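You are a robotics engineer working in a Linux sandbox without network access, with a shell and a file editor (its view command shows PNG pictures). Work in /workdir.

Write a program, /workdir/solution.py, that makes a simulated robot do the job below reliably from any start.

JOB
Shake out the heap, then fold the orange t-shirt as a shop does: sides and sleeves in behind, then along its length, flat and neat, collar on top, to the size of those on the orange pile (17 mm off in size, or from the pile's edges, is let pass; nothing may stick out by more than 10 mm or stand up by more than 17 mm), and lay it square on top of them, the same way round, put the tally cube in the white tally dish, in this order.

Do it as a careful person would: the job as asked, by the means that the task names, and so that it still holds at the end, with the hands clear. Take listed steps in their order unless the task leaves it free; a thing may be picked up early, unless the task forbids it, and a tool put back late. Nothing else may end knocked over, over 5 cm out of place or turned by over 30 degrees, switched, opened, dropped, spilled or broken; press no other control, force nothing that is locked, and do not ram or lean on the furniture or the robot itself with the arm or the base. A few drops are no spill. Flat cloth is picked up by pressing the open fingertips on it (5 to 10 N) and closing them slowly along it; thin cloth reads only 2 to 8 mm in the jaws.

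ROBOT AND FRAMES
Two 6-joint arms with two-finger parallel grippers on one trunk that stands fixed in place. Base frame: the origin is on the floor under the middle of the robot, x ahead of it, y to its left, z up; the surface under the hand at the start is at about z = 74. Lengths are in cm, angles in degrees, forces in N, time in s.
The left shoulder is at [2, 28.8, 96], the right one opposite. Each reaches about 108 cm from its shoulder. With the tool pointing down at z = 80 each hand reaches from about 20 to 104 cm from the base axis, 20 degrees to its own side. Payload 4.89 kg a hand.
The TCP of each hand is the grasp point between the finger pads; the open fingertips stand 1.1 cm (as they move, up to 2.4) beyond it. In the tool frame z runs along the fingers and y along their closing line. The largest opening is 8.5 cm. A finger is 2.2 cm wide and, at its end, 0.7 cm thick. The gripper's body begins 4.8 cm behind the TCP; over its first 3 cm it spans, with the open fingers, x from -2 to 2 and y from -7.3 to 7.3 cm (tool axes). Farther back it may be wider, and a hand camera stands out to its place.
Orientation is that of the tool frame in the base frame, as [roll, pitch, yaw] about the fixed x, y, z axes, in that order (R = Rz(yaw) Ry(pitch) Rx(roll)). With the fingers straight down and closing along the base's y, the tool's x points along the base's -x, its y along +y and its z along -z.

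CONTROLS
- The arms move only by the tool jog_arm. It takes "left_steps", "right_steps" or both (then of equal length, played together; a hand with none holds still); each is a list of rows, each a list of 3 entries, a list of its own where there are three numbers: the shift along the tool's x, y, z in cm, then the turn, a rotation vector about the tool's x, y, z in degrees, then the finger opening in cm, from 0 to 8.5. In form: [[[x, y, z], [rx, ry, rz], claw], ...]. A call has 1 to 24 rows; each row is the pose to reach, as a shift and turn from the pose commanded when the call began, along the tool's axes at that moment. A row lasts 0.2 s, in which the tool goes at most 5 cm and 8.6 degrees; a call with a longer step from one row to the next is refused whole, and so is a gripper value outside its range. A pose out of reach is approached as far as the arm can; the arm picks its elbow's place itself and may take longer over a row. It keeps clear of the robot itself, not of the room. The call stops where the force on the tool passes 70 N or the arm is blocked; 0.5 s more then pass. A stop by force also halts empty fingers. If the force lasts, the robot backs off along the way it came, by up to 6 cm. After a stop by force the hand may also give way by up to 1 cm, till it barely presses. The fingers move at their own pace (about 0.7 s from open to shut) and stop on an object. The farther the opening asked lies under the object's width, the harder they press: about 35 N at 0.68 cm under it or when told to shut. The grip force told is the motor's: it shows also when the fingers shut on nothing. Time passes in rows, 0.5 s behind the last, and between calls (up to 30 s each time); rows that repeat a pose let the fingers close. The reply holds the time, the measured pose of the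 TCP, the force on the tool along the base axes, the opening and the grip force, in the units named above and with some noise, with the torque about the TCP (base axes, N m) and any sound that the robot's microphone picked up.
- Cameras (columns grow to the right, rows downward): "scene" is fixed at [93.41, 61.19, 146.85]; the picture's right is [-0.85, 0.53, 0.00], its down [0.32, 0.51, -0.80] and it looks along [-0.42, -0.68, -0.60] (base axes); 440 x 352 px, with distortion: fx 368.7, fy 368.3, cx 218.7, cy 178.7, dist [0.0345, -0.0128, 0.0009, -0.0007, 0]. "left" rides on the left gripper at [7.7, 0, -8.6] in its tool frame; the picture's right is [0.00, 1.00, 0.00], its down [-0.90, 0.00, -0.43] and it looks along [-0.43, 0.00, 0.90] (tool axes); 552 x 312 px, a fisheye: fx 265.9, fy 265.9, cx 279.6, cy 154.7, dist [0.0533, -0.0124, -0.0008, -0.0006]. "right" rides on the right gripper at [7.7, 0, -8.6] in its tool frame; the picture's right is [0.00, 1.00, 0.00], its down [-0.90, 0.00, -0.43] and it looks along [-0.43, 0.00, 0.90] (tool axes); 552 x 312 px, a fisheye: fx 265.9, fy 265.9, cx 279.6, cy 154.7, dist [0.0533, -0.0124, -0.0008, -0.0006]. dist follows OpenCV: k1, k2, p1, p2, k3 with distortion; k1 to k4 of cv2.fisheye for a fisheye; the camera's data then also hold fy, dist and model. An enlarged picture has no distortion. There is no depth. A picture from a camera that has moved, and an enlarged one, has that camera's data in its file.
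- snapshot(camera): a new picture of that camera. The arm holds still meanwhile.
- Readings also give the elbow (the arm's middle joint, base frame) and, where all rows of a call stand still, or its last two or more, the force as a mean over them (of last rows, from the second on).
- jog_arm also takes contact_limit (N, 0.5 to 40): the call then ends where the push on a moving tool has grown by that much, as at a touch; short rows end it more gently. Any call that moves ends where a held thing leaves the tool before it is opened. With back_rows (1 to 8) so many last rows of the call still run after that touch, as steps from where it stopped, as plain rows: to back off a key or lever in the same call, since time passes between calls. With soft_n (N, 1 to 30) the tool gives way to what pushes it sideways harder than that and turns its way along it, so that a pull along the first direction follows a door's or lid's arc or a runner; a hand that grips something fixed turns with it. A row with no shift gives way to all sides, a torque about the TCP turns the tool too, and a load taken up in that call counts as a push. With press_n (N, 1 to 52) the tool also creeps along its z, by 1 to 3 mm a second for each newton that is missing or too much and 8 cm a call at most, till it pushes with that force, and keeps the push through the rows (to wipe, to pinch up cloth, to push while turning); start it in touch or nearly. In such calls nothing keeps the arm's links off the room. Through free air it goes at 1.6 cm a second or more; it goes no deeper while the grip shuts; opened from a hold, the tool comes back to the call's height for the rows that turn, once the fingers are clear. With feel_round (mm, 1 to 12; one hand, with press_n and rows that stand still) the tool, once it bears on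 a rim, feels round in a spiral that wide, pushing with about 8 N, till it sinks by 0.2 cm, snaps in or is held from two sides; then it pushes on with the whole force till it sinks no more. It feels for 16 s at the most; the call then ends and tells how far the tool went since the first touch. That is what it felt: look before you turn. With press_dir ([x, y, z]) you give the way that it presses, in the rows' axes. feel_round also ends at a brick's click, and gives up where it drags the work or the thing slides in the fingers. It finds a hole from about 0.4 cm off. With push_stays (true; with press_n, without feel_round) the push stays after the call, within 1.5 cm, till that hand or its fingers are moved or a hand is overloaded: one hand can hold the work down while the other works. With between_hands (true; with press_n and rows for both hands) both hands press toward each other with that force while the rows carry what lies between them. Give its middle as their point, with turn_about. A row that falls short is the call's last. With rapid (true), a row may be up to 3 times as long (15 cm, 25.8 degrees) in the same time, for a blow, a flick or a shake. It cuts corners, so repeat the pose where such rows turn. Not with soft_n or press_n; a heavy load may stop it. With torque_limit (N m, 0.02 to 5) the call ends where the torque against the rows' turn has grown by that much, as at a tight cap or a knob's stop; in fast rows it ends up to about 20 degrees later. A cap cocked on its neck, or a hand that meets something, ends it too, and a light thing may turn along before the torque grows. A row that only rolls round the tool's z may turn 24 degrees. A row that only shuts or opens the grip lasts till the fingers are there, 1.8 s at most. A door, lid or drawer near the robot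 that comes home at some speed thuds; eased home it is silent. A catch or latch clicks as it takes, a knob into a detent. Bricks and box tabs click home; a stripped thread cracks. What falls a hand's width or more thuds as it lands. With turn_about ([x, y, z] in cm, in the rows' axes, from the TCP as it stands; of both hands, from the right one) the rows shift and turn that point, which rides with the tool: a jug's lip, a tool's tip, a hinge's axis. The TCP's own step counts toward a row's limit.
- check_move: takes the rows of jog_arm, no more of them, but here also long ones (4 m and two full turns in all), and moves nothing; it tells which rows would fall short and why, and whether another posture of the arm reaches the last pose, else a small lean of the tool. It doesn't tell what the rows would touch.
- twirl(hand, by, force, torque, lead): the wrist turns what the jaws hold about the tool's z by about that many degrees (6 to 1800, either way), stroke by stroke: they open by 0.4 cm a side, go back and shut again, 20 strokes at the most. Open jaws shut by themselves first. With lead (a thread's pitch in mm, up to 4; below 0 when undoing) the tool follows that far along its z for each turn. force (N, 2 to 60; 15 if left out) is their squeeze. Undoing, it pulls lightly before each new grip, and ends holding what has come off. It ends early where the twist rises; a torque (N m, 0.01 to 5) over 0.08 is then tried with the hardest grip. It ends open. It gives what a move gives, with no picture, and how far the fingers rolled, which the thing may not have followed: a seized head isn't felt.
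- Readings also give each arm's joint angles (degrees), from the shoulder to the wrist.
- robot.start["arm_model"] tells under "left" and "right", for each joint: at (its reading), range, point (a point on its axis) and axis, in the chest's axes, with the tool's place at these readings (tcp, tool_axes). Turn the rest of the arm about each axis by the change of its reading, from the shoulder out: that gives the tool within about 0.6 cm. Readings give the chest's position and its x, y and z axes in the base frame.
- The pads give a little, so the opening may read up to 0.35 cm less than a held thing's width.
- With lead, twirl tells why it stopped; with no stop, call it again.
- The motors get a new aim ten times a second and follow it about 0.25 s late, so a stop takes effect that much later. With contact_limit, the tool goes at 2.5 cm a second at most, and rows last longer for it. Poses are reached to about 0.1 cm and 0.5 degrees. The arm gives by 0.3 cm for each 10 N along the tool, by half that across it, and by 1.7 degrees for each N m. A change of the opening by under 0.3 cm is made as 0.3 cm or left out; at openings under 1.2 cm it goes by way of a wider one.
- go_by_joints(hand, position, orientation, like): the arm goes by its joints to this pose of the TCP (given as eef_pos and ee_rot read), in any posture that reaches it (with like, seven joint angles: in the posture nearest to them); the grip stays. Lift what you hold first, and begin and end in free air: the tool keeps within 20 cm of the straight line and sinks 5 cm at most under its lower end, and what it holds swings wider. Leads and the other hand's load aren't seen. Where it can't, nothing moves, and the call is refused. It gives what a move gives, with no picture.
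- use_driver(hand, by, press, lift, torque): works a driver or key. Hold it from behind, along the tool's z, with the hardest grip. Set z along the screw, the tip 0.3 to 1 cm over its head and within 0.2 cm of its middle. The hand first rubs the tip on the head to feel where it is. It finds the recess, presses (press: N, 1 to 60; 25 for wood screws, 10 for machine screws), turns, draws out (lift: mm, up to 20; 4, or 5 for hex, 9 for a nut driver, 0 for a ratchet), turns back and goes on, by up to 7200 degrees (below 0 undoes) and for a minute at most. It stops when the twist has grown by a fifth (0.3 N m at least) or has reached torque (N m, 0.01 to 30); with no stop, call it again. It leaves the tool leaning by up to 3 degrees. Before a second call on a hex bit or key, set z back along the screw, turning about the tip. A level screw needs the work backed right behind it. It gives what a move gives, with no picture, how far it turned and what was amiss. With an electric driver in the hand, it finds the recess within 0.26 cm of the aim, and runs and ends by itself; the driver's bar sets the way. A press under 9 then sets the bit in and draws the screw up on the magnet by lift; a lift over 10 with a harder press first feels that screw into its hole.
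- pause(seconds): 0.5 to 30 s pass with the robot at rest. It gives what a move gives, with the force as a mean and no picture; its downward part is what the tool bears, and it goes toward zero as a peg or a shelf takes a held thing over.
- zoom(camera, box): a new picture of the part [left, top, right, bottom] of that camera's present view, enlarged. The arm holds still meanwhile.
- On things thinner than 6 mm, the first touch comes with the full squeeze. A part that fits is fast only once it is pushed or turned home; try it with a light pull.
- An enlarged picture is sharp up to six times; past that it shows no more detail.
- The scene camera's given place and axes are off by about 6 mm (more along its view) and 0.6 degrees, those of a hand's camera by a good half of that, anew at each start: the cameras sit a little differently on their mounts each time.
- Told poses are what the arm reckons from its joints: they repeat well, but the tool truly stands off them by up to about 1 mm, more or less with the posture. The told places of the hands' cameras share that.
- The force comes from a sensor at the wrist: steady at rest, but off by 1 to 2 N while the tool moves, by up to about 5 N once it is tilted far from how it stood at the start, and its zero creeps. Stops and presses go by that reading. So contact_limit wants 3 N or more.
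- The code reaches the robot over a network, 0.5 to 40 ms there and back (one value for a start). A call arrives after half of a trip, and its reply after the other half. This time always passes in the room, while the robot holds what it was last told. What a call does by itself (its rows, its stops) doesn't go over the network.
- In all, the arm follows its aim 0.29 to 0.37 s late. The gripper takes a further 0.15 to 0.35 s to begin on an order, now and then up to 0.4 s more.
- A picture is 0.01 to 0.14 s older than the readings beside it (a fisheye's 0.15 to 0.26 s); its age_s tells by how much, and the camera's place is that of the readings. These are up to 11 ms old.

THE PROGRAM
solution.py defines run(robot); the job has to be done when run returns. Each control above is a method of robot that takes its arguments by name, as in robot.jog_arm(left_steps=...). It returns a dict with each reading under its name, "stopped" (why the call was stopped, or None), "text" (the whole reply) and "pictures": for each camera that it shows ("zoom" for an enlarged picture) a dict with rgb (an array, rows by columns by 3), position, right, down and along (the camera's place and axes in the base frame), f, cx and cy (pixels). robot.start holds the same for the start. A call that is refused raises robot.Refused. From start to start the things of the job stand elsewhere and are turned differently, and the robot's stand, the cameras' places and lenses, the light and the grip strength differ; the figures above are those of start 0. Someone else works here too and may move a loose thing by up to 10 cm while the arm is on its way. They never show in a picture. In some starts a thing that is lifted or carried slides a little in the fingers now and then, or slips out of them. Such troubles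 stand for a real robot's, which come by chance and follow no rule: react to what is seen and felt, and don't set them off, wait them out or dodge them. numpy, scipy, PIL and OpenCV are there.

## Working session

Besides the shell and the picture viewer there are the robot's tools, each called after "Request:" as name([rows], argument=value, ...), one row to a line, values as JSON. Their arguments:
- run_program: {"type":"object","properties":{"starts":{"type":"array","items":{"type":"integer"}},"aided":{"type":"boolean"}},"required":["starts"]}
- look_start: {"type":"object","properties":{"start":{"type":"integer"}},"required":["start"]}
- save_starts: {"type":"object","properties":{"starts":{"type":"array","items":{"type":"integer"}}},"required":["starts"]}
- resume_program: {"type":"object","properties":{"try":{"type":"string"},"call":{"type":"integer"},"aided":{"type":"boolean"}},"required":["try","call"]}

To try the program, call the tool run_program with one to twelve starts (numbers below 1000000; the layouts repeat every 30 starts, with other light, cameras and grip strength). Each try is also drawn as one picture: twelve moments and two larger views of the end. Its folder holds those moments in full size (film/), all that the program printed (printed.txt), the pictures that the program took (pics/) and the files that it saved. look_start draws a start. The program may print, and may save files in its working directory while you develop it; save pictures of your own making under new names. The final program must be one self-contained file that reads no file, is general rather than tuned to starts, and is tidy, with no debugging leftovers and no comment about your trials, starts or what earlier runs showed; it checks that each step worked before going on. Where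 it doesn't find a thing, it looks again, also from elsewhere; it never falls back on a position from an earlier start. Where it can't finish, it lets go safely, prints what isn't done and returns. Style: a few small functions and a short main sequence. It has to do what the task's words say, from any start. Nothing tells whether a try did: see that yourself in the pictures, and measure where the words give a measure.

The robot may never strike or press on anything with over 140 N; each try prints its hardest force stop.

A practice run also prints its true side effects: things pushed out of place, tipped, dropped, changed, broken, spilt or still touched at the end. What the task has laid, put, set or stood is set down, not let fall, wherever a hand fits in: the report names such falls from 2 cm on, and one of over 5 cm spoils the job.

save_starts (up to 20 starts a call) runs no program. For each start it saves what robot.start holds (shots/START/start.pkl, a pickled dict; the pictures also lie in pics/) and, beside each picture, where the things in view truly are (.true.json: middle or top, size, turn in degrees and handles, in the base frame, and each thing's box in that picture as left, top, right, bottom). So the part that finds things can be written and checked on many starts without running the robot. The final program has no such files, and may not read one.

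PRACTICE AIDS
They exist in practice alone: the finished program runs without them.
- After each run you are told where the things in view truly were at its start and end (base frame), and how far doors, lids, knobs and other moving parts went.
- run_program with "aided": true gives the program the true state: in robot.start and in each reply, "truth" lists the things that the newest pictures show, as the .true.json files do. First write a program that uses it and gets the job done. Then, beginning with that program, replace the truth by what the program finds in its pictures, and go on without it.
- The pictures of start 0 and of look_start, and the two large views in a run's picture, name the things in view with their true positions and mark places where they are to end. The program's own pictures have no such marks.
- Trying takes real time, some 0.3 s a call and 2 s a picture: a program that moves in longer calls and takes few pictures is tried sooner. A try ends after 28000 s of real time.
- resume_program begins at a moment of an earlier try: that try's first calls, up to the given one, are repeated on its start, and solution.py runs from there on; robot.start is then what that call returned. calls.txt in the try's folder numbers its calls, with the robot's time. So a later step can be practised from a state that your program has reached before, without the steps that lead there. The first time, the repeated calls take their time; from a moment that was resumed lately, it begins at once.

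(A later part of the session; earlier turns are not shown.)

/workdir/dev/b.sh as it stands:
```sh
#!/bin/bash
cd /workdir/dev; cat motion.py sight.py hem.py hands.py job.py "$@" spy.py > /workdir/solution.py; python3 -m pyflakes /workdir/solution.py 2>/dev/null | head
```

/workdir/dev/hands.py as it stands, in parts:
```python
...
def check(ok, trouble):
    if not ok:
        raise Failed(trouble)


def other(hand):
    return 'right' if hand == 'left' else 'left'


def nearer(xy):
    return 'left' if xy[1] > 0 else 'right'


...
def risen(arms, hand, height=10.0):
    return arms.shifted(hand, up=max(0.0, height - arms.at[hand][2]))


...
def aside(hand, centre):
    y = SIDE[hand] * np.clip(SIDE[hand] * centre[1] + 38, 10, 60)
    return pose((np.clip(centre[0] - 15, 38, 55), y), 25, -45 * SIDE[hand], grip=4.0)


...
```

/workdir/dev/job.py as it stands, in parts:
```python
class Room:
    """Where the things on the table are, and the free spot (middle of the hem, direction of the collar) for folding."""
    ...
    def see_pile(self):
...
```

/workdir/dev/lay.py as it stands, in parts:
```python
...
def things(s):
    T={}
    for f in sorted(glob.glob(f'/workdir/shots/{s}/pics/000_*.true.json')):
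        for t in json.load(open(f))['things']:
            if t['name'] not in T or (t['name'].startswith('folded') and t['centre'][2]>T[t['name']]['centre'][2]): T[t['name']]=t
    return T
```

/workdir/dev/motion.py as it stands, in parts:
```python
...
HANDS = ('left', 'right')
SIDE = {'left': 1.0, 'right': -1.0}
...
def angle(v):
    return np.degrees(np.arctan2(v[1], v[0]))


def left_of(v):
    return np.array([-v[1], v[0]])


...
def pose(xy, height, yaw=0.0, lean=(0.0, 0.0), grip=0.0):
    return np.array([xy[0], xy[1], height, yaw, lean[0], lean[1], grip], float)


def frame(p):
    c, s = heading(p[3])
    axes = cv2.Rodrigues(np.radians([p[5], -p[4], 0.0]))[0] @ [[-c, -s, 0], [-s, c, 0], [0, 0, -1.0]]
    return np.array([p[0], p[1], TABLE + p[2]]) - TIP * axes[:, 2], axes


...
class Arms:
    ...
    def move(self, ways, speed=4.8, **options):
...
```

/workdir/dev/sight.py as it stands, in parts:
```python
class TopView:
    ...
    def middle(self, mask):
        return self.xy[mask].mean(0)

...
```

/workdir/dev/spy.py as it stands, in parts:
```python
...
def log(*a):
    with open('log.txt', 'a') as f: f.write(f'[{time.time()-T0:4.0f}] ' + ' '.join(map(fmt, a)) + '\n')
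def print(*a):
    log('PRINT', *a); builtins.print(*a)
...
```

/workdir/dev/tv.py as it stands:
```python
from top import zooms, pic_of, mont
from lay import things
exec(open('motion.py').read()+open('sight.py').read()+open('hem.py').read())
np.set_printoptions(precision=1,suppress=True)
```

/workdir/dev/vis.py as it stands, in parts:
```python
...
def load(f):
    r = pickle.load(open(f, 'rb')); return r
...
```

```bash
cd /workdir/dev; cat hands.py job.py spy.py
```

```text
class Failed(Exception):
    pass


def check(ok, trouble):
    if not ok:
        raise Failed(trouble)


def other(hand):
    return 'right' if hand == 'left' else 'left'


def nearer(xy):
    return 'left' if xy[1] > 0 else 'right'


def distance(hand, xy):
    return np.linalg.norm(xy - BASE[hand], axis=-1)


def risen(arms, hand, height=10.0):
    return arms.shifted(hand, up=max(0.0, height - arms.at[hand][2]))


def over(hand, centre, height, grip=8.5):
    p = pose(np.asarray(centre) + [7.7, 0], height, 0, grip=grip)
    while spare_reach(hand, p) < 2.0:
        p[:2] -= unit(p[:2] - BASE[hand])
    return p


def aside(hand, centre):
    y = SIDE[hand] * np.clip(SIDE[hand] * centre[1] + 38, 10, 60)
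    return pose((np.clip(centre[0] - 15, 38, 55), y), 25, -45 * SIDE[hand], grip=4.0)


def look(arms, centre, height=36.0, level=0.4, half=34.0, hand=None, grip=8.5):
    hand = hand or nearer(centre)
    arms.move({hand: [risen(arms, hand)] + 3 * [over(hand, centre, height, grip)],
               other(hand): [risen(arms, other(hand)), aside(other(hand), centre)]})
    return TopView([arms.robot.zoom(camera=hand, box=[90, 0, 470, 30])['pictures']['zoom']], centre, half, level)


def pair(centre, height, span, deg, lean=0.0, grip=0.0, splay=0.0):
    n = left_of(heading(deg))
    return {h: pose(centre + SIDE[h] * span / 2 * n, height, deg - 90 * SIDE[h], lean * heading(deg) - splay * SIDE[h] * n, grip)
            for h in HANDS}


def way(start, up, span, steps, splay=0.0):
    """Poses of both hands, side by side, for steps of (distance along `up`, height, lean)."""
    pairs = [pair(start + u * up, height, span, angle(up), lean, splay=splay) for u, height, lean in steps]
    return {h: [p[h] for p in pairs] for h in HANDS}


def arc(start, end, height, lean):
    shift, poses = end - start[:2], []
    for t in (0.2, 0.4, 0.6, 0.8, 1.0):
        p = start.copy()
        p[:2] += shift * (0.5 * t + 0.25 * (1 - np.cos(np.pi * t)))
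        p[2] += (height - start[2]) * t + 0.4 * np.linalg.norm(shift) * np.sin(np.pi * t)
        p[4:6] -= lean * t * unit(shift)
        poses.append(p)
    return poses


def pinch(arms, spots, slide=np.zeros(2), press=6.0):
    """Press the open fingertips on the cloth and close them while the hand slides along."""
    spots = {h: within_reach(h, p, heading(p[3]), 3.0) for h, p in spots.items()}
    low = {h: p + [0, 0, 1.1 * np.sin(np.radians(np.linalg.norm(p[4:6]))), 0, 0, 0, 0] for h, p in spots.items()}
    check(arms.move({h: [p + [0, 0, up, 0, 0, 0, 0] for up in (np.clip(arms.at[h][2], 8, 14), 2.5)] for h, p in low.items()}),
          'the hands did not get to the cloth')
    idle = {h: arms.force(h)[2] for h in low}
    arms.move(low, speed=1.5)
    ease = {h: np.clip(0.04 * (arms.force(h)[2] - idle[h] - press), -0.25, 0.6) for h in low}
    arms.move({h: [arms.shifted(h, up=ease[h]), arms.shifted(h, slide / 2, ease[h], 0.0)]
               + 4 * [arms.shifted(h, slide, ease[h] + 0.05, 0.0)] for h in low})
    check(all(map(arms.holds, low)), 'the fingers did not catch the cloth')


def carry(arms, ways, **options):
    arrived = arms.move(ways, **options)
    check(all(map(arms.holds, ways)), 'something slipped out of the fingers')
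    return arrived


def let_go(arms, away):
    arms.move({h: [arms.shifted(h, up=0.2, grip=3.0)] for h in HANDS})
    apart = {h: unit(arms.at[h][:2] - arms.at[other(h)][:2]) for h in HANDS}
    arms.move({h: [arms.shifted(h, d * away + up / 2 * apart[h], up, 3.0) for d, up in ((2.0, 0.7), (3.5, 3.0), (4.0, 7.0))] for h in HANDS})


def slide(arms, start, end, turn, level=0.0, press=3.0):
    """Press the spread fingertips on a folded shirt and slide it along, turning it."""
    hand = nearer(start)
    yaw = angle(start - BASE[hand])
    first, last = (within_reach(hand, pose(p, level + 0.5, yaw + t, grip=8.5)) for p, t in ((start, -turn / 2), (end, turn / 2)))
    check(arms.move({hand: [first + [0, 0, 10, 0, 0, 0, 0], first + [0, 0, 2.5, 0, 0, 0, 0]], other(hand): aside(other(hand), start)}),
          'the hand did not get to the folded shirt')
    idle = arms.force(hand)[2]
    arms.move({hand: first - [0, 0, 0.5, 0, 0, 0, 0]}, speed=1.5)
    while arms.force(hand)[2] - idle < press and arms.at[hand][2] > level - 1.2:
        arms.move({hand: arms.shifted(hand, up=-0.25)})
    last[2] = arms.at[hand][2]
    arms.move({hand: [last, last]})
    arms.move({hand: arms.shifted(hand, up=8)})


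class Room:
    """Where the things on the table are, and the free spot (middle of the hem, direction of the collar) for folding."""

    def __init__(self, arms):
        self.arms = arms
        self.table = self.pile = self.shirt = self.cube = self.dish = None
        self.survey('table', 'pile', 'shirt', 'cube', 'dish')
        self.spot, self.up = self.free_spot()

    def survey(self, *names):
        for x, y in ((60, 44), (50, 22), (70, 60)):
            self.arms.move({h: [risen(self.arms, h)] + 3 * [over(h, (x, y * SIDE[h]), 45)] for h in HANDS})
            pictures = [self.arms.robot.zoom(camera=h, box=[50, 0, 510, 20])['pictures']['zoom'] for h in HANDS]
            low, high = (TopView(pictures, (65, 0), np.array([55, 115]), level, 0.3) for level in (1.2, 3.5))
            table = find_table(low) if 'table' in names else self.table
            pile = find_pile(high) if 'pile' in names else self.pile
            if table is None or pile is None:
                continue
            shirt, cube = find_shirt(low, pile), find_cube(low, table)
            found = dict(table=table, pile=pile, shirt=None if shirt is None else low.middle(shirt), cube=cube and cube[0], dish=find_dish(low))
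            if all(found[name] is not None for name in names):
                return self.__dict__.update({name: found[name] for name in names})
        raise Failed('could not find all of: ' + ', '.join(names))

    def free_spot(self):
        hems = np.stack(np.meshgrid(*(np.arange(a, b) for a, b in self.table.T)), -1).reshape(-1, 2)
        pile = [self.pile.middle + a * 11.5 * self.pile.up + b * 9.5 * left_of(self.pile.up) for a in (-1, 0, 1) for b in (-1, 0, 1)]
        things = [(p, 3.0) for p in pile] + [(self.cube, 6.0), (self.dish, 9.0)]
        best = []
        for deg in range(-40, 41, 5):
            up = heading(deg)
            cost = 0.02 * abs(deg) + 0.02 * np.linalg.norm(hems - [40, 0], axis=1)
            for hand in HANDS:
                at = lambda u, out: hems + u * up + SIDE[hand] * out * left_of(up)
                for u, out, reach in ((35, 22, 88), (41, 14, 90), (33, -3, 88), (39, 7, 88), (2, -15, 86)):
                    cost += np.maximum(distance(hand, at(u, out)) - reach, 0) ** 2 / 20
                for u, out in ((0, 17), (37, 25), (46, 8)):
                    cost += 5 * np.maximum(np.maximum(self.table[0] + 2.5 - at(u, out), at(u, out) - self.table[1] + 2.5), 0).sum(1) ** 2
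                cost += np.maximum(36 - at(0, 17)[:, 0], 0) ** 2 / 20
            for thing, margin in things:
                u, n = (thing - hems) @ up, abs((thing - hems) @ left_of(up))
                gap = np.minimum(np.maximum(abs(u - 22) - 24, n - 17), np.maximum(abs(u - 33) - 9, n - 24))
                cost += np.maximum(margin - gap, 0) ** 2 + np.maximum(margin + 5 - gap, 0) ** 2 / 50
            best.append((cost.min(), deg, hems[cost.argmin()]))
        _, deg, hem = min(best)
        return hem, heading(deg)

    def see_shirt(self, level=0.4):
        for _ in range(3):
            view = look(self.arms, self.shirt, level=level)
            shirt = find_shirt(view, self.pile)
            if shirt is None:
                self.survey('shirt')
                continue
            centre, self.shirt = self.shirt, view.middle(shirt)
            if np.abs(view.outline(shirt) - centre).max() < 31:
                return view, shirt
        raise Failed('the shirt is not in view')

    def see_pile(self):
        for _ in range(3):
            pile = find_pile(look(self.arms, self.pile.middle, 32, PILE, 28))
            if pile is None:
                self.survey('pile')
                continue
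            centre, self.pile = self.pile.middle, pile
            if np.linalg.norm(pile.middle - centre) < 4:
                return pile
        raise Failed('the pile is not in view')


def shake_out(arms, room):
    view, shirt = room.see_shirt()
    left, right = far_ends(view.outline(shirt))
    across = unit(left - right)
    pinch(arms, {'left': pose(left - 2.3 * across, 0, angle(across) - 158, grip=3.5),
                 'right': pose(right + 1.6 * across, 0, angle(across) - 121, grip=3.5)})
    span = min(np.linalg.norm(left - right), 44.0)
    hang = lambda span, *steps: way(room.spot, room.up, span, steps)
    carry(arms, {h: [arms.shifted(h, up=8), arms.shifted(h, up=20)] + p for h, p in hang(span, (5, 33, 0), (-3, 37, 0)).items()})
    taut = not carry(arms, hang(45, (-3, 37, 0)), contact_limit=5)
    span = np.linalg.norm(arms.at['left'][:2] - arms.at['right'][:2]) - 2 * taut
    carry(arms, hang(span - 1, *[(-3, height, 0) for height in (33, 40, 33, 40, 35, 35)]), speed=14, rapid=True)
    carry(arms, hang(span, (-1, 32, 0), (15, 25, 0), (33, 3, -20), (35, 1.2, -20)), speed=4)
    let_go(arms, room.up)
    room.shirt = room.spot + 21 * room.up


def fling_flat(arms, room, view, shirt):
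    hem, up, misfit = fit_hem(view, shirt)
    check(misfit < 0.9 and up @ room.up > 0.5, 'the hem does not lie open')
    left, right = hem_corners(view, shirt, hem, up)
    up, span = -left_of(unit(left - right)), np.linalg.norm(left - right) - 3.2
    pinch(arms, pair((left + right) / 2 + 1.2 * up, 0, span, angle(up), grip=3.5))
    hang = lambda *steps: way(room.spot, room.up, span + 0.2, steps)
    carry(arms, hang((7, 12, 0), (5, 46, 20), (5, 46, 20)))
    carry(arms, hang((17, 44, 25), (31, 46, 30), (41, 48, 35), (41, 46, 35), (31, 36, 35), (21, 25, 30), (12, 14, 25), (7, 6, 25),
                     (4, 2.5, 25), (2, 1.2, 25)), speed=14.5, rapid=True)
    let_go(arms, -room.up)
    room.shirt = room.spot + 22 * room.up


def spread(arms, room):
    for _ in range(4):
        view, shirt = room.see_shirt()
        body = fit_body(view, shirt, *fit_hem(view, shirt)[:2], 22)
        if body.length > 42 and 31.5 < body.width < 34.5 and view.area(shirt & view.print) < 3:
            return view, shirt, body
        fling_flat(arms, room, view, shirt)
    raise Failed('the shirt does not lie flat')


def fold_side(arms, room, view, shirt, body, hand):
    out = SIDE[hand] * left_of(body.up)
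    u, n = np.array([body.up, out]) @ (view.xy[shirt] - body.middle).T
    along = u[(u > 20) & (n > n[u > 20].max() - 2)].mean()
    corner = hem_corners(view, shirt, body.middle, body.up)[HANDS.index(hand)]
    spots = {hand: body.middle + along * body.up + (n[abs(u - along) < 1].max() - 1.6) * out, other(hand): corner + 1.6 * body.up - 1.2 * out}
    pinch(arms, {h: pose(p, 0, angle(body.up), grip=3.5) for h, p in spots.items()}, -1.7 * out)
    crease = {hand: room.pile.width / 2 + 0.4, other(hand): room.pile.width / 2}
    ends = {h: p - (2 * ((p - body.middle) @ out - crease[h]) - 1.9) * out for h, p in spots.items()}
    carry(arms, {h: arc(arms.at[h], ends[h], 1.5, 25) for h in HANDS}, speed=3)
    let_go(arms, -out)


def fold_length(arms, room, strip):
    pinch(arms, pair(strip.middle + 1.4 * strip.up, 0.1, strip.width - 4.5, angle(strip.up), grip=4.0, splay=10), 1.9 * strip.up)
    shift = 2 * (strip.length - room.pile.length - 1.5 - 3.4) - 1.0
    carry(arms, {h: arc(arms.at[h], arms.at[h][:2] + shift * strip.up, 2.5, 20) for h in HANDS}, speed=3)
    let_go(arms, strip.up)
    room.shirt = strip.middle + (strip.length - 11) * strip.up


def fold(arms, room):
    view, shirt, body = spread(arms, room)
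    for hand in HANDS:
        fold_side(arms, room, view, shirt, body, hand)
        view, shirt = room.see_shirt()
    strip = fit_body(view, shirt, body.middle, body.up, 35)
    check(abs(strip.width - room.pile.width - 0.7) < 2.5, 'the sides are not folded in to the width of the pile')
    fold_length(arms, room, strip)
    return strip.up


def see_packet(room, up):
    view, shirt = room.see_shirt(1.5)
    return fit_box(view.outline(shirt), up)


def turn_round(arms, room, up):
    packet, goal = see_packet(room, up), room.spot + 18 * room.up
    start = packet.middle
    if distance(nearer(start), start) > 86:
        slide(arms, start, goal, 0)
        start = goal
    slide(arms, start, goal, 192)
    room.shirt = goal
    return see_packet(room, packet.up)


def laying(pile, packet, twist, shift):
    near = pile.middle + (1.3 - packet.length / 2) * pile.up + shift * left_of(pile.up)
    steps = [(21, 25, 0), (21, 19, 0), (13.5, 14.5, 10), (3, 3.5, 25), (0, 1.5, 30)]
    return way(near, heading(angle(pile.up) + twist), packet.width - 3.7, [(u, PILE + h, lean) for u, h, lean in steps], 15)


def stack(arms, room, packet):
    pile = room.see_pile()
    for twist, shift in sorted(((t, s) for t in range(0, 31, 6) for s in range(13)), key=lambda c: c[0] / 5 + c[1]):
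        ways = laying(pile, packet, twist, shift)
        if all(reachable(h, p) for h in HANDS for p in ways[h]):
            break
    else:
        raise Failed('the pile is out of reach of both hands')
    edge = packet.middle + (packet.length / 2 - 1.3) * packet.up
    pinch(arms, pair(edge, 0.2, packet.width - 4.0, angle(packet.up), grip=4.5, splay=15), -2.0 * packet.up)
    carry(arms, way(edge, packet.up, packet.width - 3.7, [(-5, 7, 0), (-15, 19, 0), (-17, 28, 0)], 15), speed=4)
    carry(arms, {h: 3 * p[:1] for h, p in ways.items()}, speed=4)
    carry(arms, ways, speed=3)
    let_go(arms, -pile.up)
    return twist, shift


def square_up(arms, room, packet, twist, shift):
    pile = room.pile
    if twist:
        up = heading(angle(pile.up) + twist)
        middle = pile.middle + (1.3 - packet.length / 2) * (pile.up - up) + shift * left_of(pile.up)
        look(arms, pile.middle, 32, PILE + 2, 28)
        slide(arms, middle, pile.middle, -twist * 1.07, PILE)
    look(arms, pile.middle, 32, PILE + 2, 28)


def see_cube(arms, room):
    for _ in range(3):
        cube = find_cube(look(arms, room.cube, 16, 2.0, 16), room.table)
        if cube is None:
            room.survey('cube')
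            continue
        centre, room.cube = room.cube, cube[0]
        if np.linalg.norm(room.cube - centre) < 4:
            return cube
    raise Failed('the cube is not in view')


def see_dish(arms, room, grip):
    for _ in range(3):
        dish = find_dish(look(arms, room.dish, 20, 2.5, 20, grip=grip))
        if dish is None:
            room.survey('dish')
            continue
        centre, room.dish = room.dish, dish
        if np.linalg.norm(room.dish - centre) < 4:
            return dish
    raise Failed('the dish is not in view')


def move_cube(arms, room, place, deg):
    last = nearer(room.dish)
    hand = last if distance(last, place) < 86 else other(last)
    yaw = wrap(deg, angle(place - BASE[hand]), 90)
    at = lambda xy, height, grip: pose(xy, height, yaw, grip=grip)
    arms.move({hand: [at(place, 14, 6.0), at(place, 5, 6.0)], other(hand): aside(other(hand), place)})
    if arms.move({hand: at(place, 0.3, 6.0)}, contact_limit=8):
        arms.move({hand: 3 * [at(place, 0.3, 0.0)]})
    if not 2.0 < arms.width(hand) < 3.0:
        return arms.move({hand: [arms.shifted(hand, grip=6.0), arms.shifted(hand, up=8, grip=6.0)]})
    goal = see_dish(arms, room, 0.0) if hand == last else room.spot + 15 * room.up
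    yaw = angle(goal - BASE[hand])
    arms.move({hand: [risen(arms, hand), at(goal, 10, 0.0), at(goal, 2.5, 0.0)]})
    arms.move({hand: at(goal, 0.0, 0.0)}, contact_limit=5)
    arms.move({hand: arms.shifted(hand, up=0.1, grip=3.6)})
    arms.move({hand: arms.shifted(hand, up=10)})
    room.cube = goal


def tally(arms, room):
    for _ in range(6):
        place, deg = see_cube(arms, room)
        if np.linalg.norm(place - room.dish) < 3.5:
            return
        move_cube(arms, room, place, deg)
    raise Failed('the cube is not in the dish')


def run(robot):
    arms = Arms(robot)
    try:
        room = Room(arms)
        room.see_pile()
        shake_out(arms, room)
        packet = turn_round(arms, room, fold(arms, room))
        square_up(arms, room, packet, *stack(arms, room, packet))
        tally(arms, room)
    except Failed as trouble:
        print('Not finished:', trouble)


import time, inspect, traceback, builtins
T0 = time.time()
def fmt(x):
    if isinstance(x, (np.ndarray, float)): return str(np.round(x, 2).tolist())
    if isinstance(x, tuple): return '(' + ' '.join(map(fmt, x)) + ')'
    return str(x)
def log(*a):
    with open('log.txt', 'a') as f: f.write(f'[{time.time()-T0:4.0f}] ' + ' '.join(map(fmt, a)) + '\n')
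def print(*a):
    log('PRINT', *a); builtins.print(*a)
def where():
    return '/'.join([f.function for f in inspect.stack(0)[::-1] if f.frame.f_globals is globals() and f.function not in ('where', 'run', 'move', 'jog_arm', 'zoom', 'wrapped', '<listcomp>', '__init__')])
class Spy:
    def __init__(s, robot): s.robot, s.start, s.Refused, s.n, s.z = robot, robot.start, robot.Refused, 0, 0
    def jog_arm(s, **k):
        L = s.robot.jog_arm(**k); s.n += 1
        log(f'#{s.n}', where(), 't', L['t'], *[f"{h[0]} {np.round(read_pose(h, L)[:6], 1).tolist()} F{L[h+'_contact_force']} w{L[h+'_width']}" for h in HANDS if h + '_steps' in k], 'STOP ' + L['stopped'] if L['stopped'] else '',
            *['NOTE ' + x.replace('out of reach, approached as far as the arm can', 'OOR') for x in L['text'].split('\n') if 'reach' in x or 'clear' in x or 'sound' in x])
        return L
    def zoom(s, **k):
        L = s.robot.zoom(**k); s.n += 1
        log(f'#{s.n}', where(), 'ZOOM', s.z, *[str([t[q] for q in ('own_corners', 'neck', 'top_z', 'lies_open')]).replace(' ', '') for t in L.get('truth', []) if t['name'] == 'orange t-shirt'],
            *[(t['centre'], t['yaw']) for t in L.get('truth', []) if t['name'].startswith('folded') and 'pile' in where() + 'pile' * ('square' in where())])
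        s.z += 1
        return L
    def __getattr__(s, name): return getattr(s.robot, name)
def spied(name):
    f = globals()[name]
    def wrapped(*a, **k):
        r = f(*a, **k); log('  =', name, *[x for x in (r if isinstance(r, tuple) else [r]) if np.size(x) < 9]); return r
    globals()[name] = wrapped
for _n in SPIED if 'SPIED' in globals() else ('fit_box', 'fit_body', 'fit_hem', 'far_ends', 'find_cube', 'find_dish', 'stack'):
    if _n in globals(): spied(_n)
_run = run
def run(robot):
    try: _run(Spy(robot))
    except Exception: log('CRASH', traceback.format_exc()); builtins.print('CRASH')
```

```bash
cd /workdir/dev; cat lay.py plan_test.py t.py sh2.py; python3 - <<'E'
import json,glob
t=json.load(open(glob.glob('/workdir/shots/0/pics/*scene*.true.json')[0]))
print(json.dumps(t)[:2500])
E
```

```text
import json,glob,numpy as np
def things(s):
    T={}
    for f in sorted(glob.glob(f'/workdir/shots/{s}/pics/000_*.true.json')):
        for t in json.load(open(f))['things']:
            if t['name'] not in T or (t['name'].startswith('folded') and t['centre'][2]>T[t['name']]['centre'][2]): T[t['name']]=t
    return T
exec(open('tv.py').read()); exec(open('hands.py').read()+open('job.py').read())
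import pickle,time
R=pickle.load(open('tables.pkl','rb'))
ims=[]
for s in range(30):
    T=things(s); c=lambda n: np.array((T[n].get('centre') or T[n]['top'])[:2])
    r=Room.__new__(Room); p=T['folded orange t-shirt']
    r.pile=Box(c('folded orange t-shirt'),heading(wrap(p['yaw']+90,0,180)),21.4,17.4); r.cube=c('tally cube'); r.dish=c('white tally dish')
    e=max(20,(r.pile.middle[0]+r.cube[0])/2-16.5); ym=(r.pile.middle[1]+r.cube[1])/2-9
    r.table=R.get(s,np.array([[e,ym-59.5],[e+67,ym+59.5]]))
    t=time.time(); spot,up=r.free_spot()
    pk=Box(0,0,22.3,18.3); tw=None
    for twist, shift in ((0, 0), (6, 0), (12, 0), (18, 0), (24, 1), (30, 2), (36, 4), (-10, 0), (-20, 0)):
        ways = laying(r.pile, pk, twist, shift)
        if all(reachable(h, p) for h in HANDS for p in ways[h]): tw=(twist,shift); break
    d=[round(max(distance(h,spot+u*up+SIDE[h]*o*left_of(up)) for h in HANDS)) for u,o in ((35,22),(41,14),(33,-3),(39,7),(2,-15))]
    print(s,'e',r.table[0,0].round(),spot,round(angle(up)),d,tw,[round(np.linalg.norm(within_reach('left',p)[4:6])) for p in ways['left']],round(time.time()-t,2))
    im=np.full((260,460,3),255,np.uint8); P=lambda q:(int(230-2*q[1]),int(255-2*q[0]))
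    cv2.rectangle(im,P(r.table[0]),P(r.table[1]),(0,0,0))
    poly=lambda m,u,pts,col: cv2.polylines(im,[np.array([P(m+a*u+b*left_of(u)) for a,b in pts])],True,col)
    poly(r.pile.middle,r.pile.up,[(11,9),(11,-9),(-11,-9),(-11,9)],(0,120,255))
    poly(spot,up,[(0,16),(25,16),(26,21),(35,23),(44,6),(44,-6),(35,-23),(26,-21),(25,-16),(0,-16)],(255,0,0))
    cv2.circle(im,P(r.cube),3,(0,0,255),-1); cv2.circle(im,P(r.dish),11,(99,99,99)); cv2.putText(im,str(s),(5,20),0,0.6,(0,0,0))
    for h in HANDS: cv2.circle(im,P(BASE[h]),180,(0,180,0))
    ims.append(cv2.resize(im,None,fx=0.65,fy=0.65,interpolation=cv2.INTER_AREA))
mont(ims,'/workdir/m.png',5)
import sys, runpy, glob, time, os
from mock import *
g=runpy.run_path('/workdir/solution.py')
if os.path.exists('log.txt'): os.remove('log.txt')
z=lambda r,s,k=-1: sorted(glob.glob(f'/workdir/runs/{r}_start{s}/pics/*zoom.png'))[k]
m=Mock(24,[z('012',24,0),z('012',24,1),z('012',24,3),z('012',24,2),z('009',192,0),z('009',192,1),z('009',192,2),z('009',192,3),z('009',192,4),z('010',12,3),z('012',24,3),z('012',24,3),z('012',24,3),z('012',24,4),z('012',24,4),z('012',24,5)])
g['run'](m); print(m.t)
exec(open('tv.py').read())
from vis import ortho,grid
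import re,sys
def zlist(run,s):
    L=open(f'/workdir/runs/{run}_start{s}/log.txt').read().split('\n'); zs=zooms(run,s); out=[]
    for l in L:
        m=re.search(r'#\d+ (\S*) ZOOM (\d+)',l)
        if m: out.append((m.group(1),zs[int(m.group(2))]))
    return out
def tile(f,half,z,size=300,label=''):
    p=pic_of(f); c=p['position'][:2].copy()
    v=TopView([p],c,34,z-74,0.4); ms=v.cloths()
    if ms: m=min(ms,key=lambda m:np.linalg.norm(v.middle(m)-c)); o=v.outline(m); c=(o.max(0)+o.min(0))/2
    B=(c[0]-half,c[0]+half,c[1]-half,c[1]+half); r=2*half/size
    o=ortho(p,*B,res=r,z=z); o=np.clip(o.astype(np.float32)*min(1.8,200/np.percentile(o[...,0],90)),0,255).astype(np.uint8)
    o=grid(o,*B,r,5)[:size,:size,::-1].copy(); cv2.putText(o,label,(30,14),0,0.5,(255,255,255),1); return o
def sheet(run,starts,pat,half=26,z=74.4,size=280,cols=6,pick=slice(None)):
    ims=[]
    for s in starts:
        for k,(w,f) in enumerate([x for x in zlist(run,s) if re.search(pat,x[0])][pick]): ims.append(tile(f,half,z,size,f'{s} {k}'))
    mont(ims,'/workdir/m.png',cols)
{"time_s": 0.0, "things": [{"name": "orange t-shirt", "centre": [58.0, -6.3, 77.2], "corners": [[48.0, -2.4, 74.2], [65.6, -15.9, 74.3], [68.3, -11.0, 74.3], [52.7, 5.2, 74.8]], "top_z": 85.1, "own_corners": [[65.9, -5.5, 74.1], [58.7, -6.7, 74.1], [52.6, 3.3, 74.1], [63.9, -13.7, 74.1]], "lies_open": 0.21, "neck": [49.6, -4.5, 74.5], "box": [159, 187, 242, 250]}, {"name": "tally cube", "centre": [59.5, 24.7, 75.2], "size": [2.5, 2.5, 2.5], "yaw": 75.0, "tilt": 0, "foot_top_z": [74.0, 76.5], "box": [255, 300, 271, 318]}, {"name": "white tally dish", "top": [77.8, -71.4, 74.3], "size": [5.6, 5.6], "yaw": -6.0}, {"name": "folded orange t-shirt", "centre": [64.3, -48.4, 77.1], "size": [18.9, 22.9, 2.1], "yaw": -110.0, "tilt":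 0, "foot_top_z": [76.1, 78.2], "box": [91, 138, 158, 173]}, {"name": "folded orange t-shirt", "centre": [65.3, -48.1, 75.0], "size": [18.9, 22.9, 2.1], "yaw": -112.0, "tilt": 0, "foot_top_z": [73.8, 76.2], "box": [90, 156, 157, 179]}]}
```

```bash
cd /workdir/dev; cat > lt.py <<'E'
from lay import *
import pickle
R=pickle.load(open('tables.pkl','rb'))
for s in range(30):
    T=things(s); c=lambda n: np.round(np.array((T[n].get('centre') or T[n]['top'])[:2])).astype(int).tolist() if n in T else None
    p=T['folded orange t-shirt']
    print(s,'pile',c('folded orange t-shirt'),round((p['yaw']+90+90)%180-90),'heap',c('orange t-shirt'),'cube',c('tally cube'),'dish',c('white tally dish'),'table',np.round(R[s]).astype(int).tolist() if s in R else None)
E
python3 lt.py; python3 plan_test.py >/dev/null
```

```text
0 pile [64, -48] -20 heap [58, -6] cube [60, 25] dish [78, -71] table None
1 pile [71, -34] -17 heap [85, 5] cube [71, 38] dish [96, -49] table [[54, -68], [120, 51]]
2 pile [73, -40] -11 heap [72, 4] cube [70, 40] dish [97, -49] table None
3 pile [61, -40] 5 heap [63, 10] cube [62, 40] dish [87, -54] table None
4 pile [62, -60] -5 heap [63, -22] cube [56, 13] dish [78, -79] table [[40, -92], [107, 27]]
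5 pile [46, -32] 11 heap [47, 7] cube [45, 41] dish [72, -48] table None
6 pile [41, -29] 20 heap [44, 9] cube [35, 44] dish [59, -50] table [[20, -64], [88, 56]]
7 pile [47, -26] -8 heap [54, 17] cube [40, 50] dish [66, -46] table None
8 pile [57, 1] -7 heap [67, 44] cube [54, 71] dish [80, -15] table [[40, -34], [107, 84]]
9 pile [57, -25] -15 heap [60, 13] cube [52, 50] dish [76, -46] table None
10 pile [64, -48] -5 heap [70, -6] cube [60, 31] dish [88, -59] table None
11 pile [56, -42] 16 heap [66, -2] cube [60, 30] dish [78, -62] table None
12 pile [63, -42] -8 heap [61, 7] cube [60, 38] dish [88, -58] table None
13 pile [72, 12] 0 heap [70, 59] cube [64, 88] dish [84, -9] table [[44, -20], [112, 100]]
14 pile [60, -39] -5 heap [70, 13] cube [64, 40] dish [84, -59] table None
15 pile [68, -47] 9 heap [68, 2] cube [59, 30] dish [88, -68] table None
16 pile [72, -31] 6 heap [66, 13] cube [70, 40] dish [90, -51] table None
17 pile [58, -11] -20 heap [55, 37] cube [45, 62] dish [72, -33] table [[29, -44], [97, 75]]
18 pile [37, -36] 9 heap [49, 15] cube [37, 40] dish [63, -47] table [[20, -64], [88, 54]]
19 pile [56, -57] 7 heap [64, -18] cube [51, 19] dish [72, -80] table None
20 pile [71, -42] -16 heap [83, 9] cube [70, 37] dish [95, -50] table [[54, -68], [120, 50]]
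21 pile [68, -35] 6 heap [68, 14] cube [69, 41] dish [91, -50] table None
22 pile [59, -59] 24 heap [64, -4] cube [58, 21] dish [83, -70] table [[40, -83], [107, 37]]
23 pile [61, -35] -6 heap [73, 12] cube [59, 38] dish [86, -48] table None
24 pile [67, -54] -12 heap [68, -17] cube [61, 20] dish [81, -78] table [[45, -88], [112, 31]]
25 pile [53, -14] 2 heap [68, 33] cube [57, 60] dish [81, -23] table None
26 pile [34, -77] 4 heap [40, -28] cube [34, 0] dish [64, -93] table [[21, -101], [88, 18]]
27 pile [75, -40] 7 heap [69, 6] cube [66, 35] dish [87, -62] table None
28 pile [45, -26] 0 heap [52, 22] cube [42, 50] dish [66, -48] table None
29 pile [51, -19] 21 heap [59, 20] cube [49, 52] dish [67, -44] table [[30, -54], [97, 65]]
```

View /workdir/m.png

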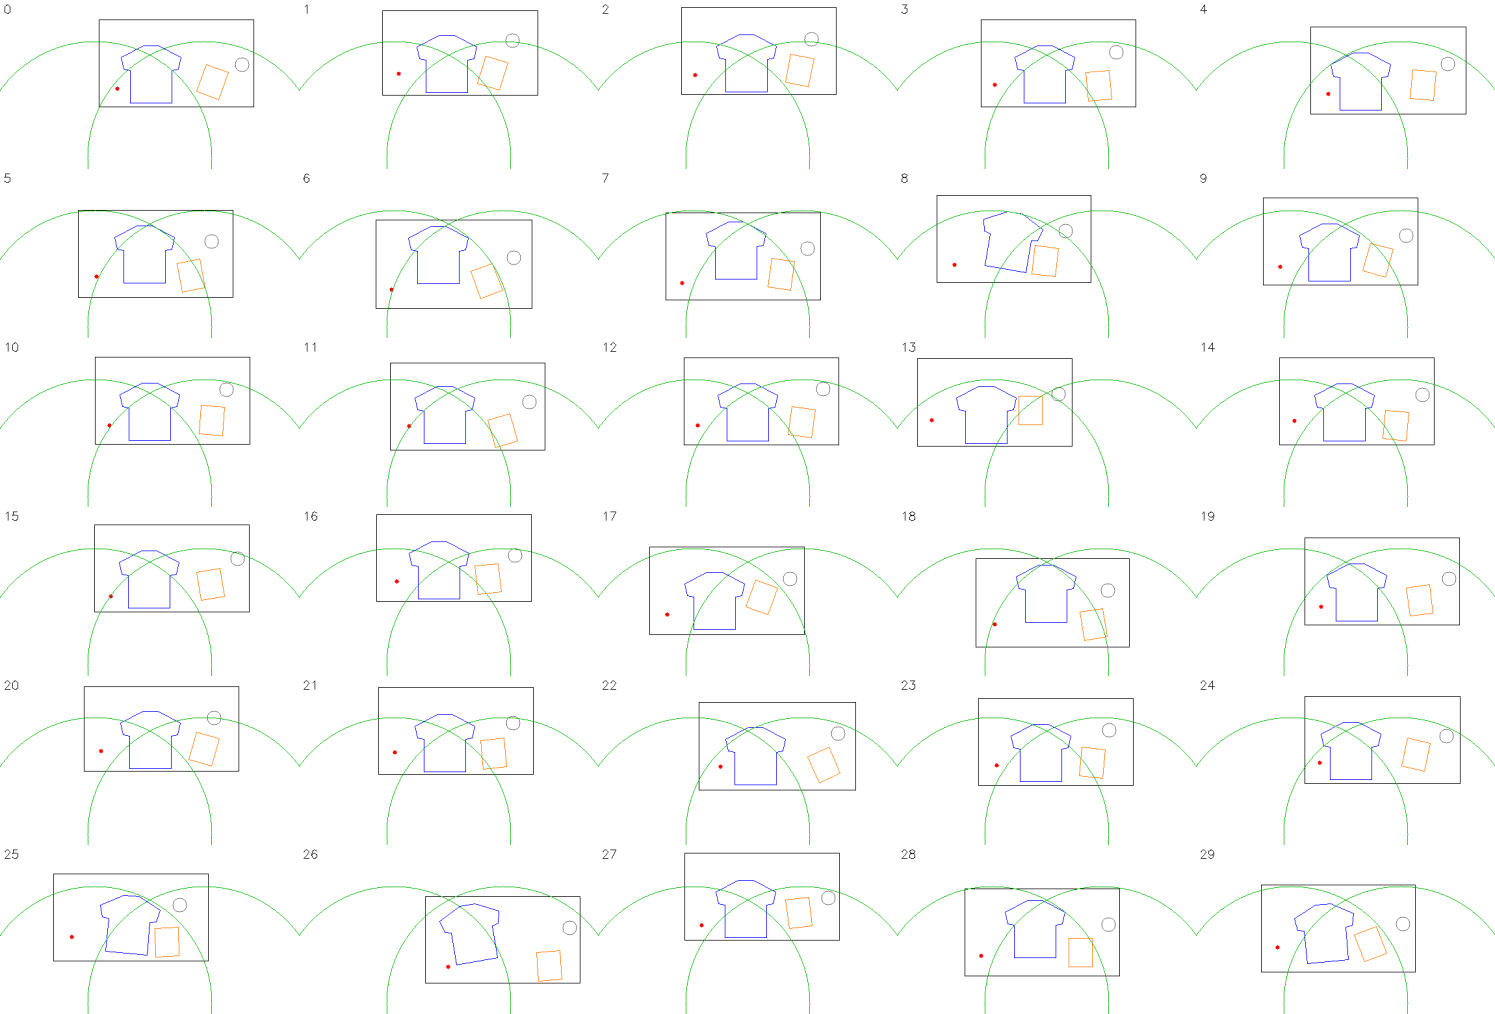

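```bash
cd /workdir/dev; cat > probe.py <<'E'


def push_pile(arms, pile, shift):
    """Push the pile along the table, `shift` to its left, with the spread fingertips low on its side."""
    ahead = np.sign(shift) * left_of(pile.up)
    hand = nearer(pile.middle + (shift / 2) * left_of(pile.up) - 10 * ahead)
    at = lambda along, height: pose(pile.middle + (along - pile.width / 2 - 1.2) * ahead, height, angle(ahead), 20 * ahead, 8.5)
    check(arms.move({hand: [risen(arms, hand, 14), at(-5, 14), at(-3, 4), at(-2.5, 1.0)], other(hand): aside(other(hand), pile.middle)}), 'the hand did not get to the pile')
    for k in np.linspace(0, abs(shift), 5):
        arms.move({hand: at(k, 1.0)}, speed=2)
    arms.move({hand: [at(abs(shift) - 3, 2), at(abs(shift) - 5, 14)]})


def run(robot):
    arms = Arms(robot)
    room = Room(arms)
    pile = room.see_pile()
    shift = 15 if pile.middle[1] < -20 else -20
    if pile.middle[1] < -70: shift = 22
    push_pile(arms, pile, shift)
    room.pile = pile._replace(middle=pile.middle + shift * left_of(pile.up))
    push_pile(arms, room.see_pile(), -shift)
    room.pile = pile
    room.see_pile()
    if pile.middle[1] < -70:
        for hand in HANDS:
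          arms.move({h: [risen(arms, h, 25), pose((55, 45 * SIDE[h]), 25, -90 * SIDE[h], grip=1)] for h in HANDS})
          for h, lean in ((1.5, 0), (1.5, 15), (1.5, 30), (6, 30), (20, 0), (40, 0), (40, 20)):
            for y in ((-5, 5, 15, 25, 35, 45, 60) if hand == 'right' else (15, 35)):
                origin, axes = frame(arms.at[hand]); steps = []
                for x in np.arange(54, 18, -1.5):
                    tcp, turned = frame(pose((x, y * SIDE[hand]), h, -90 * SIDE[hand], (lean, 0)))
                    steps.append([(axes.T @ (tcp - origin)).tolist(), Rotation.from_matrix(axes.T @ turned).as_rotvec(degrees=True).tolist(), 1.0])
                log('PROBE', hand, h, lean, y, robot.check_move(**{hand + '_steps': steps})['text'].replace('\n', ' | '))
E
./b.sh probe.py
```

```text
(no output)
```

Request:
run_program(starts=[26,8,22], aided=true)

```text
start 26: the program ran to its end; ended at 29 s after 17 calls; force stops 0; side effects: child tee pile was pushed out of place; child tee pile was pushed out of place; picture: runs/015_start26/film.png
truly, at the start (base frame, cm): orange t-shirt middle [40.2, -28.3, 77.2], its own corners (two of the hem, then the upper outer ends) [[47.3, -24.7, 74.1], [41.0, -28.3, 74.1], [31.8, -21.1, 74.1], [48.3, -33.2, 74.1]], the middle of its top edge [31.6, -29.5, 74.5], 20% lying open; tally cube middle [33.9, 0.2, 75.2], turned 61.0 degrees; white tally dish top [63.7, -93.3, 74.3], turned -14.0 degrees; folded orange t-shirt middle [34.5, -77.4, 77.1], turned -86.0 degrees; folded orange t-shirt middle [35.7, -76.7, 75.0], turned -88.0 degrees
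truly, at the end (base frame, cm): orange t-shirt middle [40.2, -28.3, 77.2], its own corners (two of the hem, then the upper outer ends) [[47.3, -24.7, 74.1], [41.0, -28.3, 74.1], [31.8, -21.1, 74.1], [48.3, -33.2, 74.1]], the middle of its top edge [31.6, -29.5, 74.5], 20% lying open; tally cube middle [33.9, 0.2, 75.2], turned 61.0 degrees; white tally dish top [63.7, -93.3, 74.3], turned -14.0 degrees; folded orange t-shirt middle [32.7, -55.6, 76.7], turned -86.0 degrees; folded orange t-shirt middle [35.0, -66.0, 75.0], turned -88.0 degrees
CRASH

start 8: the program ran to its end; ended at 39 s after 25 calls; force stops 0; side effects: none; picture: runs/015_start8/film.png
truly, at the start (base frame, cm): orange t-shirt middle [67.3, 43.8, 77.2], its own corners (two of the hem, then the upper outer ends) [[75.1, 45.5, 74.1], [68.1, 43.6, 74.1], [61.0, 52.9, 74.1], [73.9, 37.1, 74.1]], the middle of its top edge [58.7, 44.8, 74.5], 21% lying open; tally cube middle [53.9, 70.8, 75.2], turned 94.0 degrees; white tally dish top [80.0, -14.7, 74.3], turned -29.0 degrees; folded orange t-shirt middle [56.6, 1.0, 77.1], turned -97.0 degrees; folded orange t-shirt middle [57.6, 0.6, 75.0], turned -99.0 degrees; white tally dish middle [80.0, -14.7, 75.7], turned -29.0 degrees
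truly, at the end (base frame, cm): orange t-shirt middle [67.3, 43.8, 77.2], its own corners (two of the hem, then the upper outer ends) [[75.1, 45.5, 74.1], [68.1, 43.6, 74.1], [61.0, 52.9, 74.1], [73.9, 37.1, 74.1]], the middle of its top edge [58.7, 44.8, 74.5], 21% lying open; tally cube middle [53.9, 70.8, 75.2], turned 94.0 degrees; white tally dish top [80.0, -14.7, 74.3], turned -29.0 degrees; folded orange t-shirt middle [56.0, -2.8, 77.1], turned -97.0 degrees; folded orange t-shirt middle [58.2, 3.6, 75.0], turned -97.0 degrees; white tally dish middle [80.0, -14.7, 75.7], turned -29.0 degrees

start 22: the program ran to its end; ended at 38 s after 23 calls; force stops 0; side effects: none; picture: runs/015_start22/film.png
truly, at the start (base frame, cm): orange t-shirt middle [63.5, -3.5, 77.2], its own corners (two of the hem, then the upper outer ends) [[70.9, -6.2, 74.1], [63.9, -4.1, 74.1], [62.7, 7.5, 74.1], [65.6, -12.7, 74.1]], the middle of its top edge [56.6, 1.8, 74.5], 20% lying open; tally cube middle [57.6, 20.7, 75.2], turned 88.0 degrees; white tally dish top [83.1, -69.8, 74.3], turned -11.0 degrees; folded orange t-shirt middle [58.9, -58.8, 77.1], turned -66.0 degrees; folded orange t-shirt middle [59.7, -58.2, 75.0], turned -68.0 degrees; white tally dish middle [83.1, -69.8, 75.7], turned -11.0 degrees
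truly, at the end (base frame, cm): orange t-shirt middle [63.5, -3.5, 77.2], its own corners (two of the hem, then the upper outer ends) [[70.9, -6.2, 74.1], [63.9, -4.1, 74.1], [62.7, 7.5, 74.1], [65.6, -12.7, 74.1]], the middle of its top edge [56.6, 1.8, 74.5], 20% lying open; tally cube middle [57.6, 20.7, 75.2], turned 88.0 degrees; white tally dish top [83.1, -69.8, 74.3], turned -11.0 degrees; folded orange t-shirt middle [58.7, -58.9, 77.1], turned -68.0 degrees; folded orange t-shirt middle [58.4, -54.8, 75.0], turned -67.0 degrees; white tally dish middle [83.1, -69.8, 75.7], turned -11.0 degrees
```

```bash
cd /workdir/runs; grep -v survey 015_start26/log.txt | cut -c1-200 | tail -28; grep push 015_start22/log.txt | cut -c1-130
```

```text
[  23] #6 push_pile t 12.4 l [38.0, 10.1, 25.0, -44.8, -0.1, -0.1] F[-0.3, 0.1, 0.1] w4.03 r [35.8, -89.3, 1.0, 94.0, -1.5, 20.0] F[-0.3, -0.1, 0.0] w8.51 
[  25] #7 push_pile t 13.5 r [35.6, -86.8, 1.0, 94.0, -1.5, 19.9] F[-0.4, -1.0, 0.0] w8.51 
[  29] #8 push_pile t 14.7 r [35.2, -81.6, 1.3, 94.0, -1.4, 19.6] F[-0.2, -4.9, 8.8] w8.56 
[  33] #9 push_pile t 15.9 r [34.8, -76.1, 1.3, 94.0, -1.4, 19.6] F[0.2, -3.8, 4.9] w8.56 
[  36] #10 push_pile t 17.1 r [34.4, -70.5, 1.4, 93.9, -1.5, 19.5] F[0.5, -2.2, 12.6] w8.56 
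[  39] #11 push_pile t 18.4 r [34.0, -65.1, 1.3, 94.0, -1.5, 19.3] F[-0.2, -4.7, 5.8] w8.56 
[  42] #12 push_pile t 19.8 r [34.4, -69.9, 14.0, 94.0, -1.4, 19.9] F[-0.5, 0.3, -0.3] w8.51 
[  47] #13 see_pile/look t 23.4 l [38.0, 10.0, 25.0, -44.8, -0.1, -0.1] F[-0.2, 0.0, -0.1] w4.03 r [40.9, -55.1, 32.0, 0.1, 0.0, -0.2] F[-0.7, -0.1, -0.2] w8.51 
[  48] #14 see_pile/look ZOOM 3 [[[47.3,-24.7,74.1],[41.0,-28.3,74.1],[31.8,-21.1,74.1],[48.3,-33.2,74.1]],[31.6,-29.5,74.5],85.1,0.2] ([32.7, -55.6, 76.7] -86.0) ([35.0, -66.0, 75.0] -88.0)
[  48]   = fit_box [33.52, -60.25] [1.0, 0.07] 21.21 26.0
[  51] #15 see_pile/look t 25.2 l [38.0, 10.0, 25.0, -44.8, -0.1, -0.1] F[-0.3, -0.5, 0.4] w4.03 r [41.2, -60.3, 32.0, 0.1, 0.0, -0.2] F[-0.7, 0.2, 0.3] w8.51 
[  53] #16 see_pile/look ZOOM 4 [[[47.3,-24.7,74.1],[41.0,-28.3,74.1],[31.8,-21.1,74.1],[48.3,-33.2,74.1]],[31.6,-29.5,74.5],85.1,0.2] ([32.7, -55.6, 76.7] -86.0) ([35.0, -66.0, 75.0] -88.0)
[  53]   = fit_box [33.49, -60.69] [1.0, 0.07] 21.2 26.04
[  57] #17 push_pile t 29.1 l [38.0, 10.0, 25.0, -44.8, -0.1, -0.1] F[-0.2, 0.1, -0.1] w4.03 r [32.2, -43.4, 4.8, -85.9, 1.2, -20.1] F[-1.3, 0.3, 0.2] w8.51  NOTE right hand OOR: row 15 (row 15: the a
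[  57] CRASH Traceback (most recent call last):
  File "solution.py", line 741, in run
    try: _run(Spy(robot))
         ~~~~^^^^^^^^^^^^
  File "solution.py", line 691, in run
    push_pile(arms, room.see_pile(), -shift)
    ~~~~~~~~~^^^^^^^^^^^^^^^^^^^^^^^^^^^^^^^
  File "solution.py", line 677, in push_pile
    check(arms.move({hand: [risen(arms, hand, 14), at(-5, 14), at(-3, 4), at(-2.5, 1.0)], other(hand): aside(other(hand), pile.middle)}), 'the hand did not get to the pile')
    ~~~~~^^^^^^^^^^^^^^^^^^^^^^^^^^^^^^^^^^^^^^^^^^^^^^^^^^^^^^^^^^^^^^^^^^^^^^^^^^^^^^^^^^^^^^^^^^^^^^^^^^^^^^^^^^^^^^^^^^^^^^^^^^^^^^^^^^^^^^^^^^^^^^^^^^^^^^^^^^^^^^^^^^^^
  File "solution.py", line 311, in check
    raise Failed(trouble)
<run_path>.Failed: the hand did not get to the pile

[  24] #6 push_pile t 12.9 l [44.1, 10.0, 25.0, -44.9, -0.1, -0.2] F[0.2, 0.1, -0.1] w4.04 r [64.1, -70.1, 1.1, 114.0, -8.1, 18.1]
[  25] #7 push_pile t 14.0 r [63.0, -67.9, 1.0, 114.0, -8.1, 18.1] F[-1.4, -0.8, 0.2] w8.52 
[  29] #8 push_pile t 15.1 r [61.6, -64.5, 1.1, 114.0, -7.8, 18.0] F[-0.2, -2.0, 0.9] w8.52 
[  32] #9 push_pile t 16.2 r [60.1, -61.1, 1.3, 114.0, -7.8, 17.8] F[0.5, -5.4, 5.4] w8.55 
[  35] #10 push_pile t 17.3 r [58.5, -57.7, 1.3, 114.0, -7.9, 17.8] F[1.5, -4.2, 5.7] w8.55 
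[  38] #11 push_pile t 18.3 r [57.0, -54.3, 1.3, 114.0, -7.9, 17.8] F[1.3, -4.7, 7.5] w8.55 
[  40] #12 push_pile t 19.8 r [59.0, -58.7, 14.0, 114.0, -8.0, 18.0] F[-1.1, -0.4, -0.4] w8.52 
[  54] #15 push_pile t 27.8 l [39.2, 10.1, 25.0, -44.9, -0.1, -0.2] F[-0.2, -0.3, -0.1] w4.04 r [47.6, -34.2, 1.0, -65.0, 8.2, -18
[  55] #16 push_pile t 28.9 r [48.7, -36.5, 1.0, -64.9, 8.3, -18.1] F[0.4, 1.2, 1.1] w8.52 
[  58] #17 push_pile t 30.0 r [50.3, -39.9, 1.0, -64.9, 8.3, -18.1] F[0.0, 1.8, 1.1] w8.52 
[  60] #18 push_pile t 31.1 r [51.9, -43.3, 1.0, -65.0, 8.2, -18.1] F[-0.6, 1.7, 1.0] w8.52 
[  62] #19 push_pile t 32.1 r [53.4, -46.6, 1.2, -64.9, 8.3, -18.0] F[-2.2, 4.4, 6.1] w8.55 
[  64] #20 push_pile t 33.2 r [55.0, -50.1, 1.3, -64.9, 8.2, -18.0] F[-4.7, 7.5, 13.6] w8.61 
[  67] #21 push_pile t 34.7 r [52.9, -45.6, 13.9, -64.9, 8.4, -18.2] F[-0.6, 1.4, 0.4] w8.52 
```

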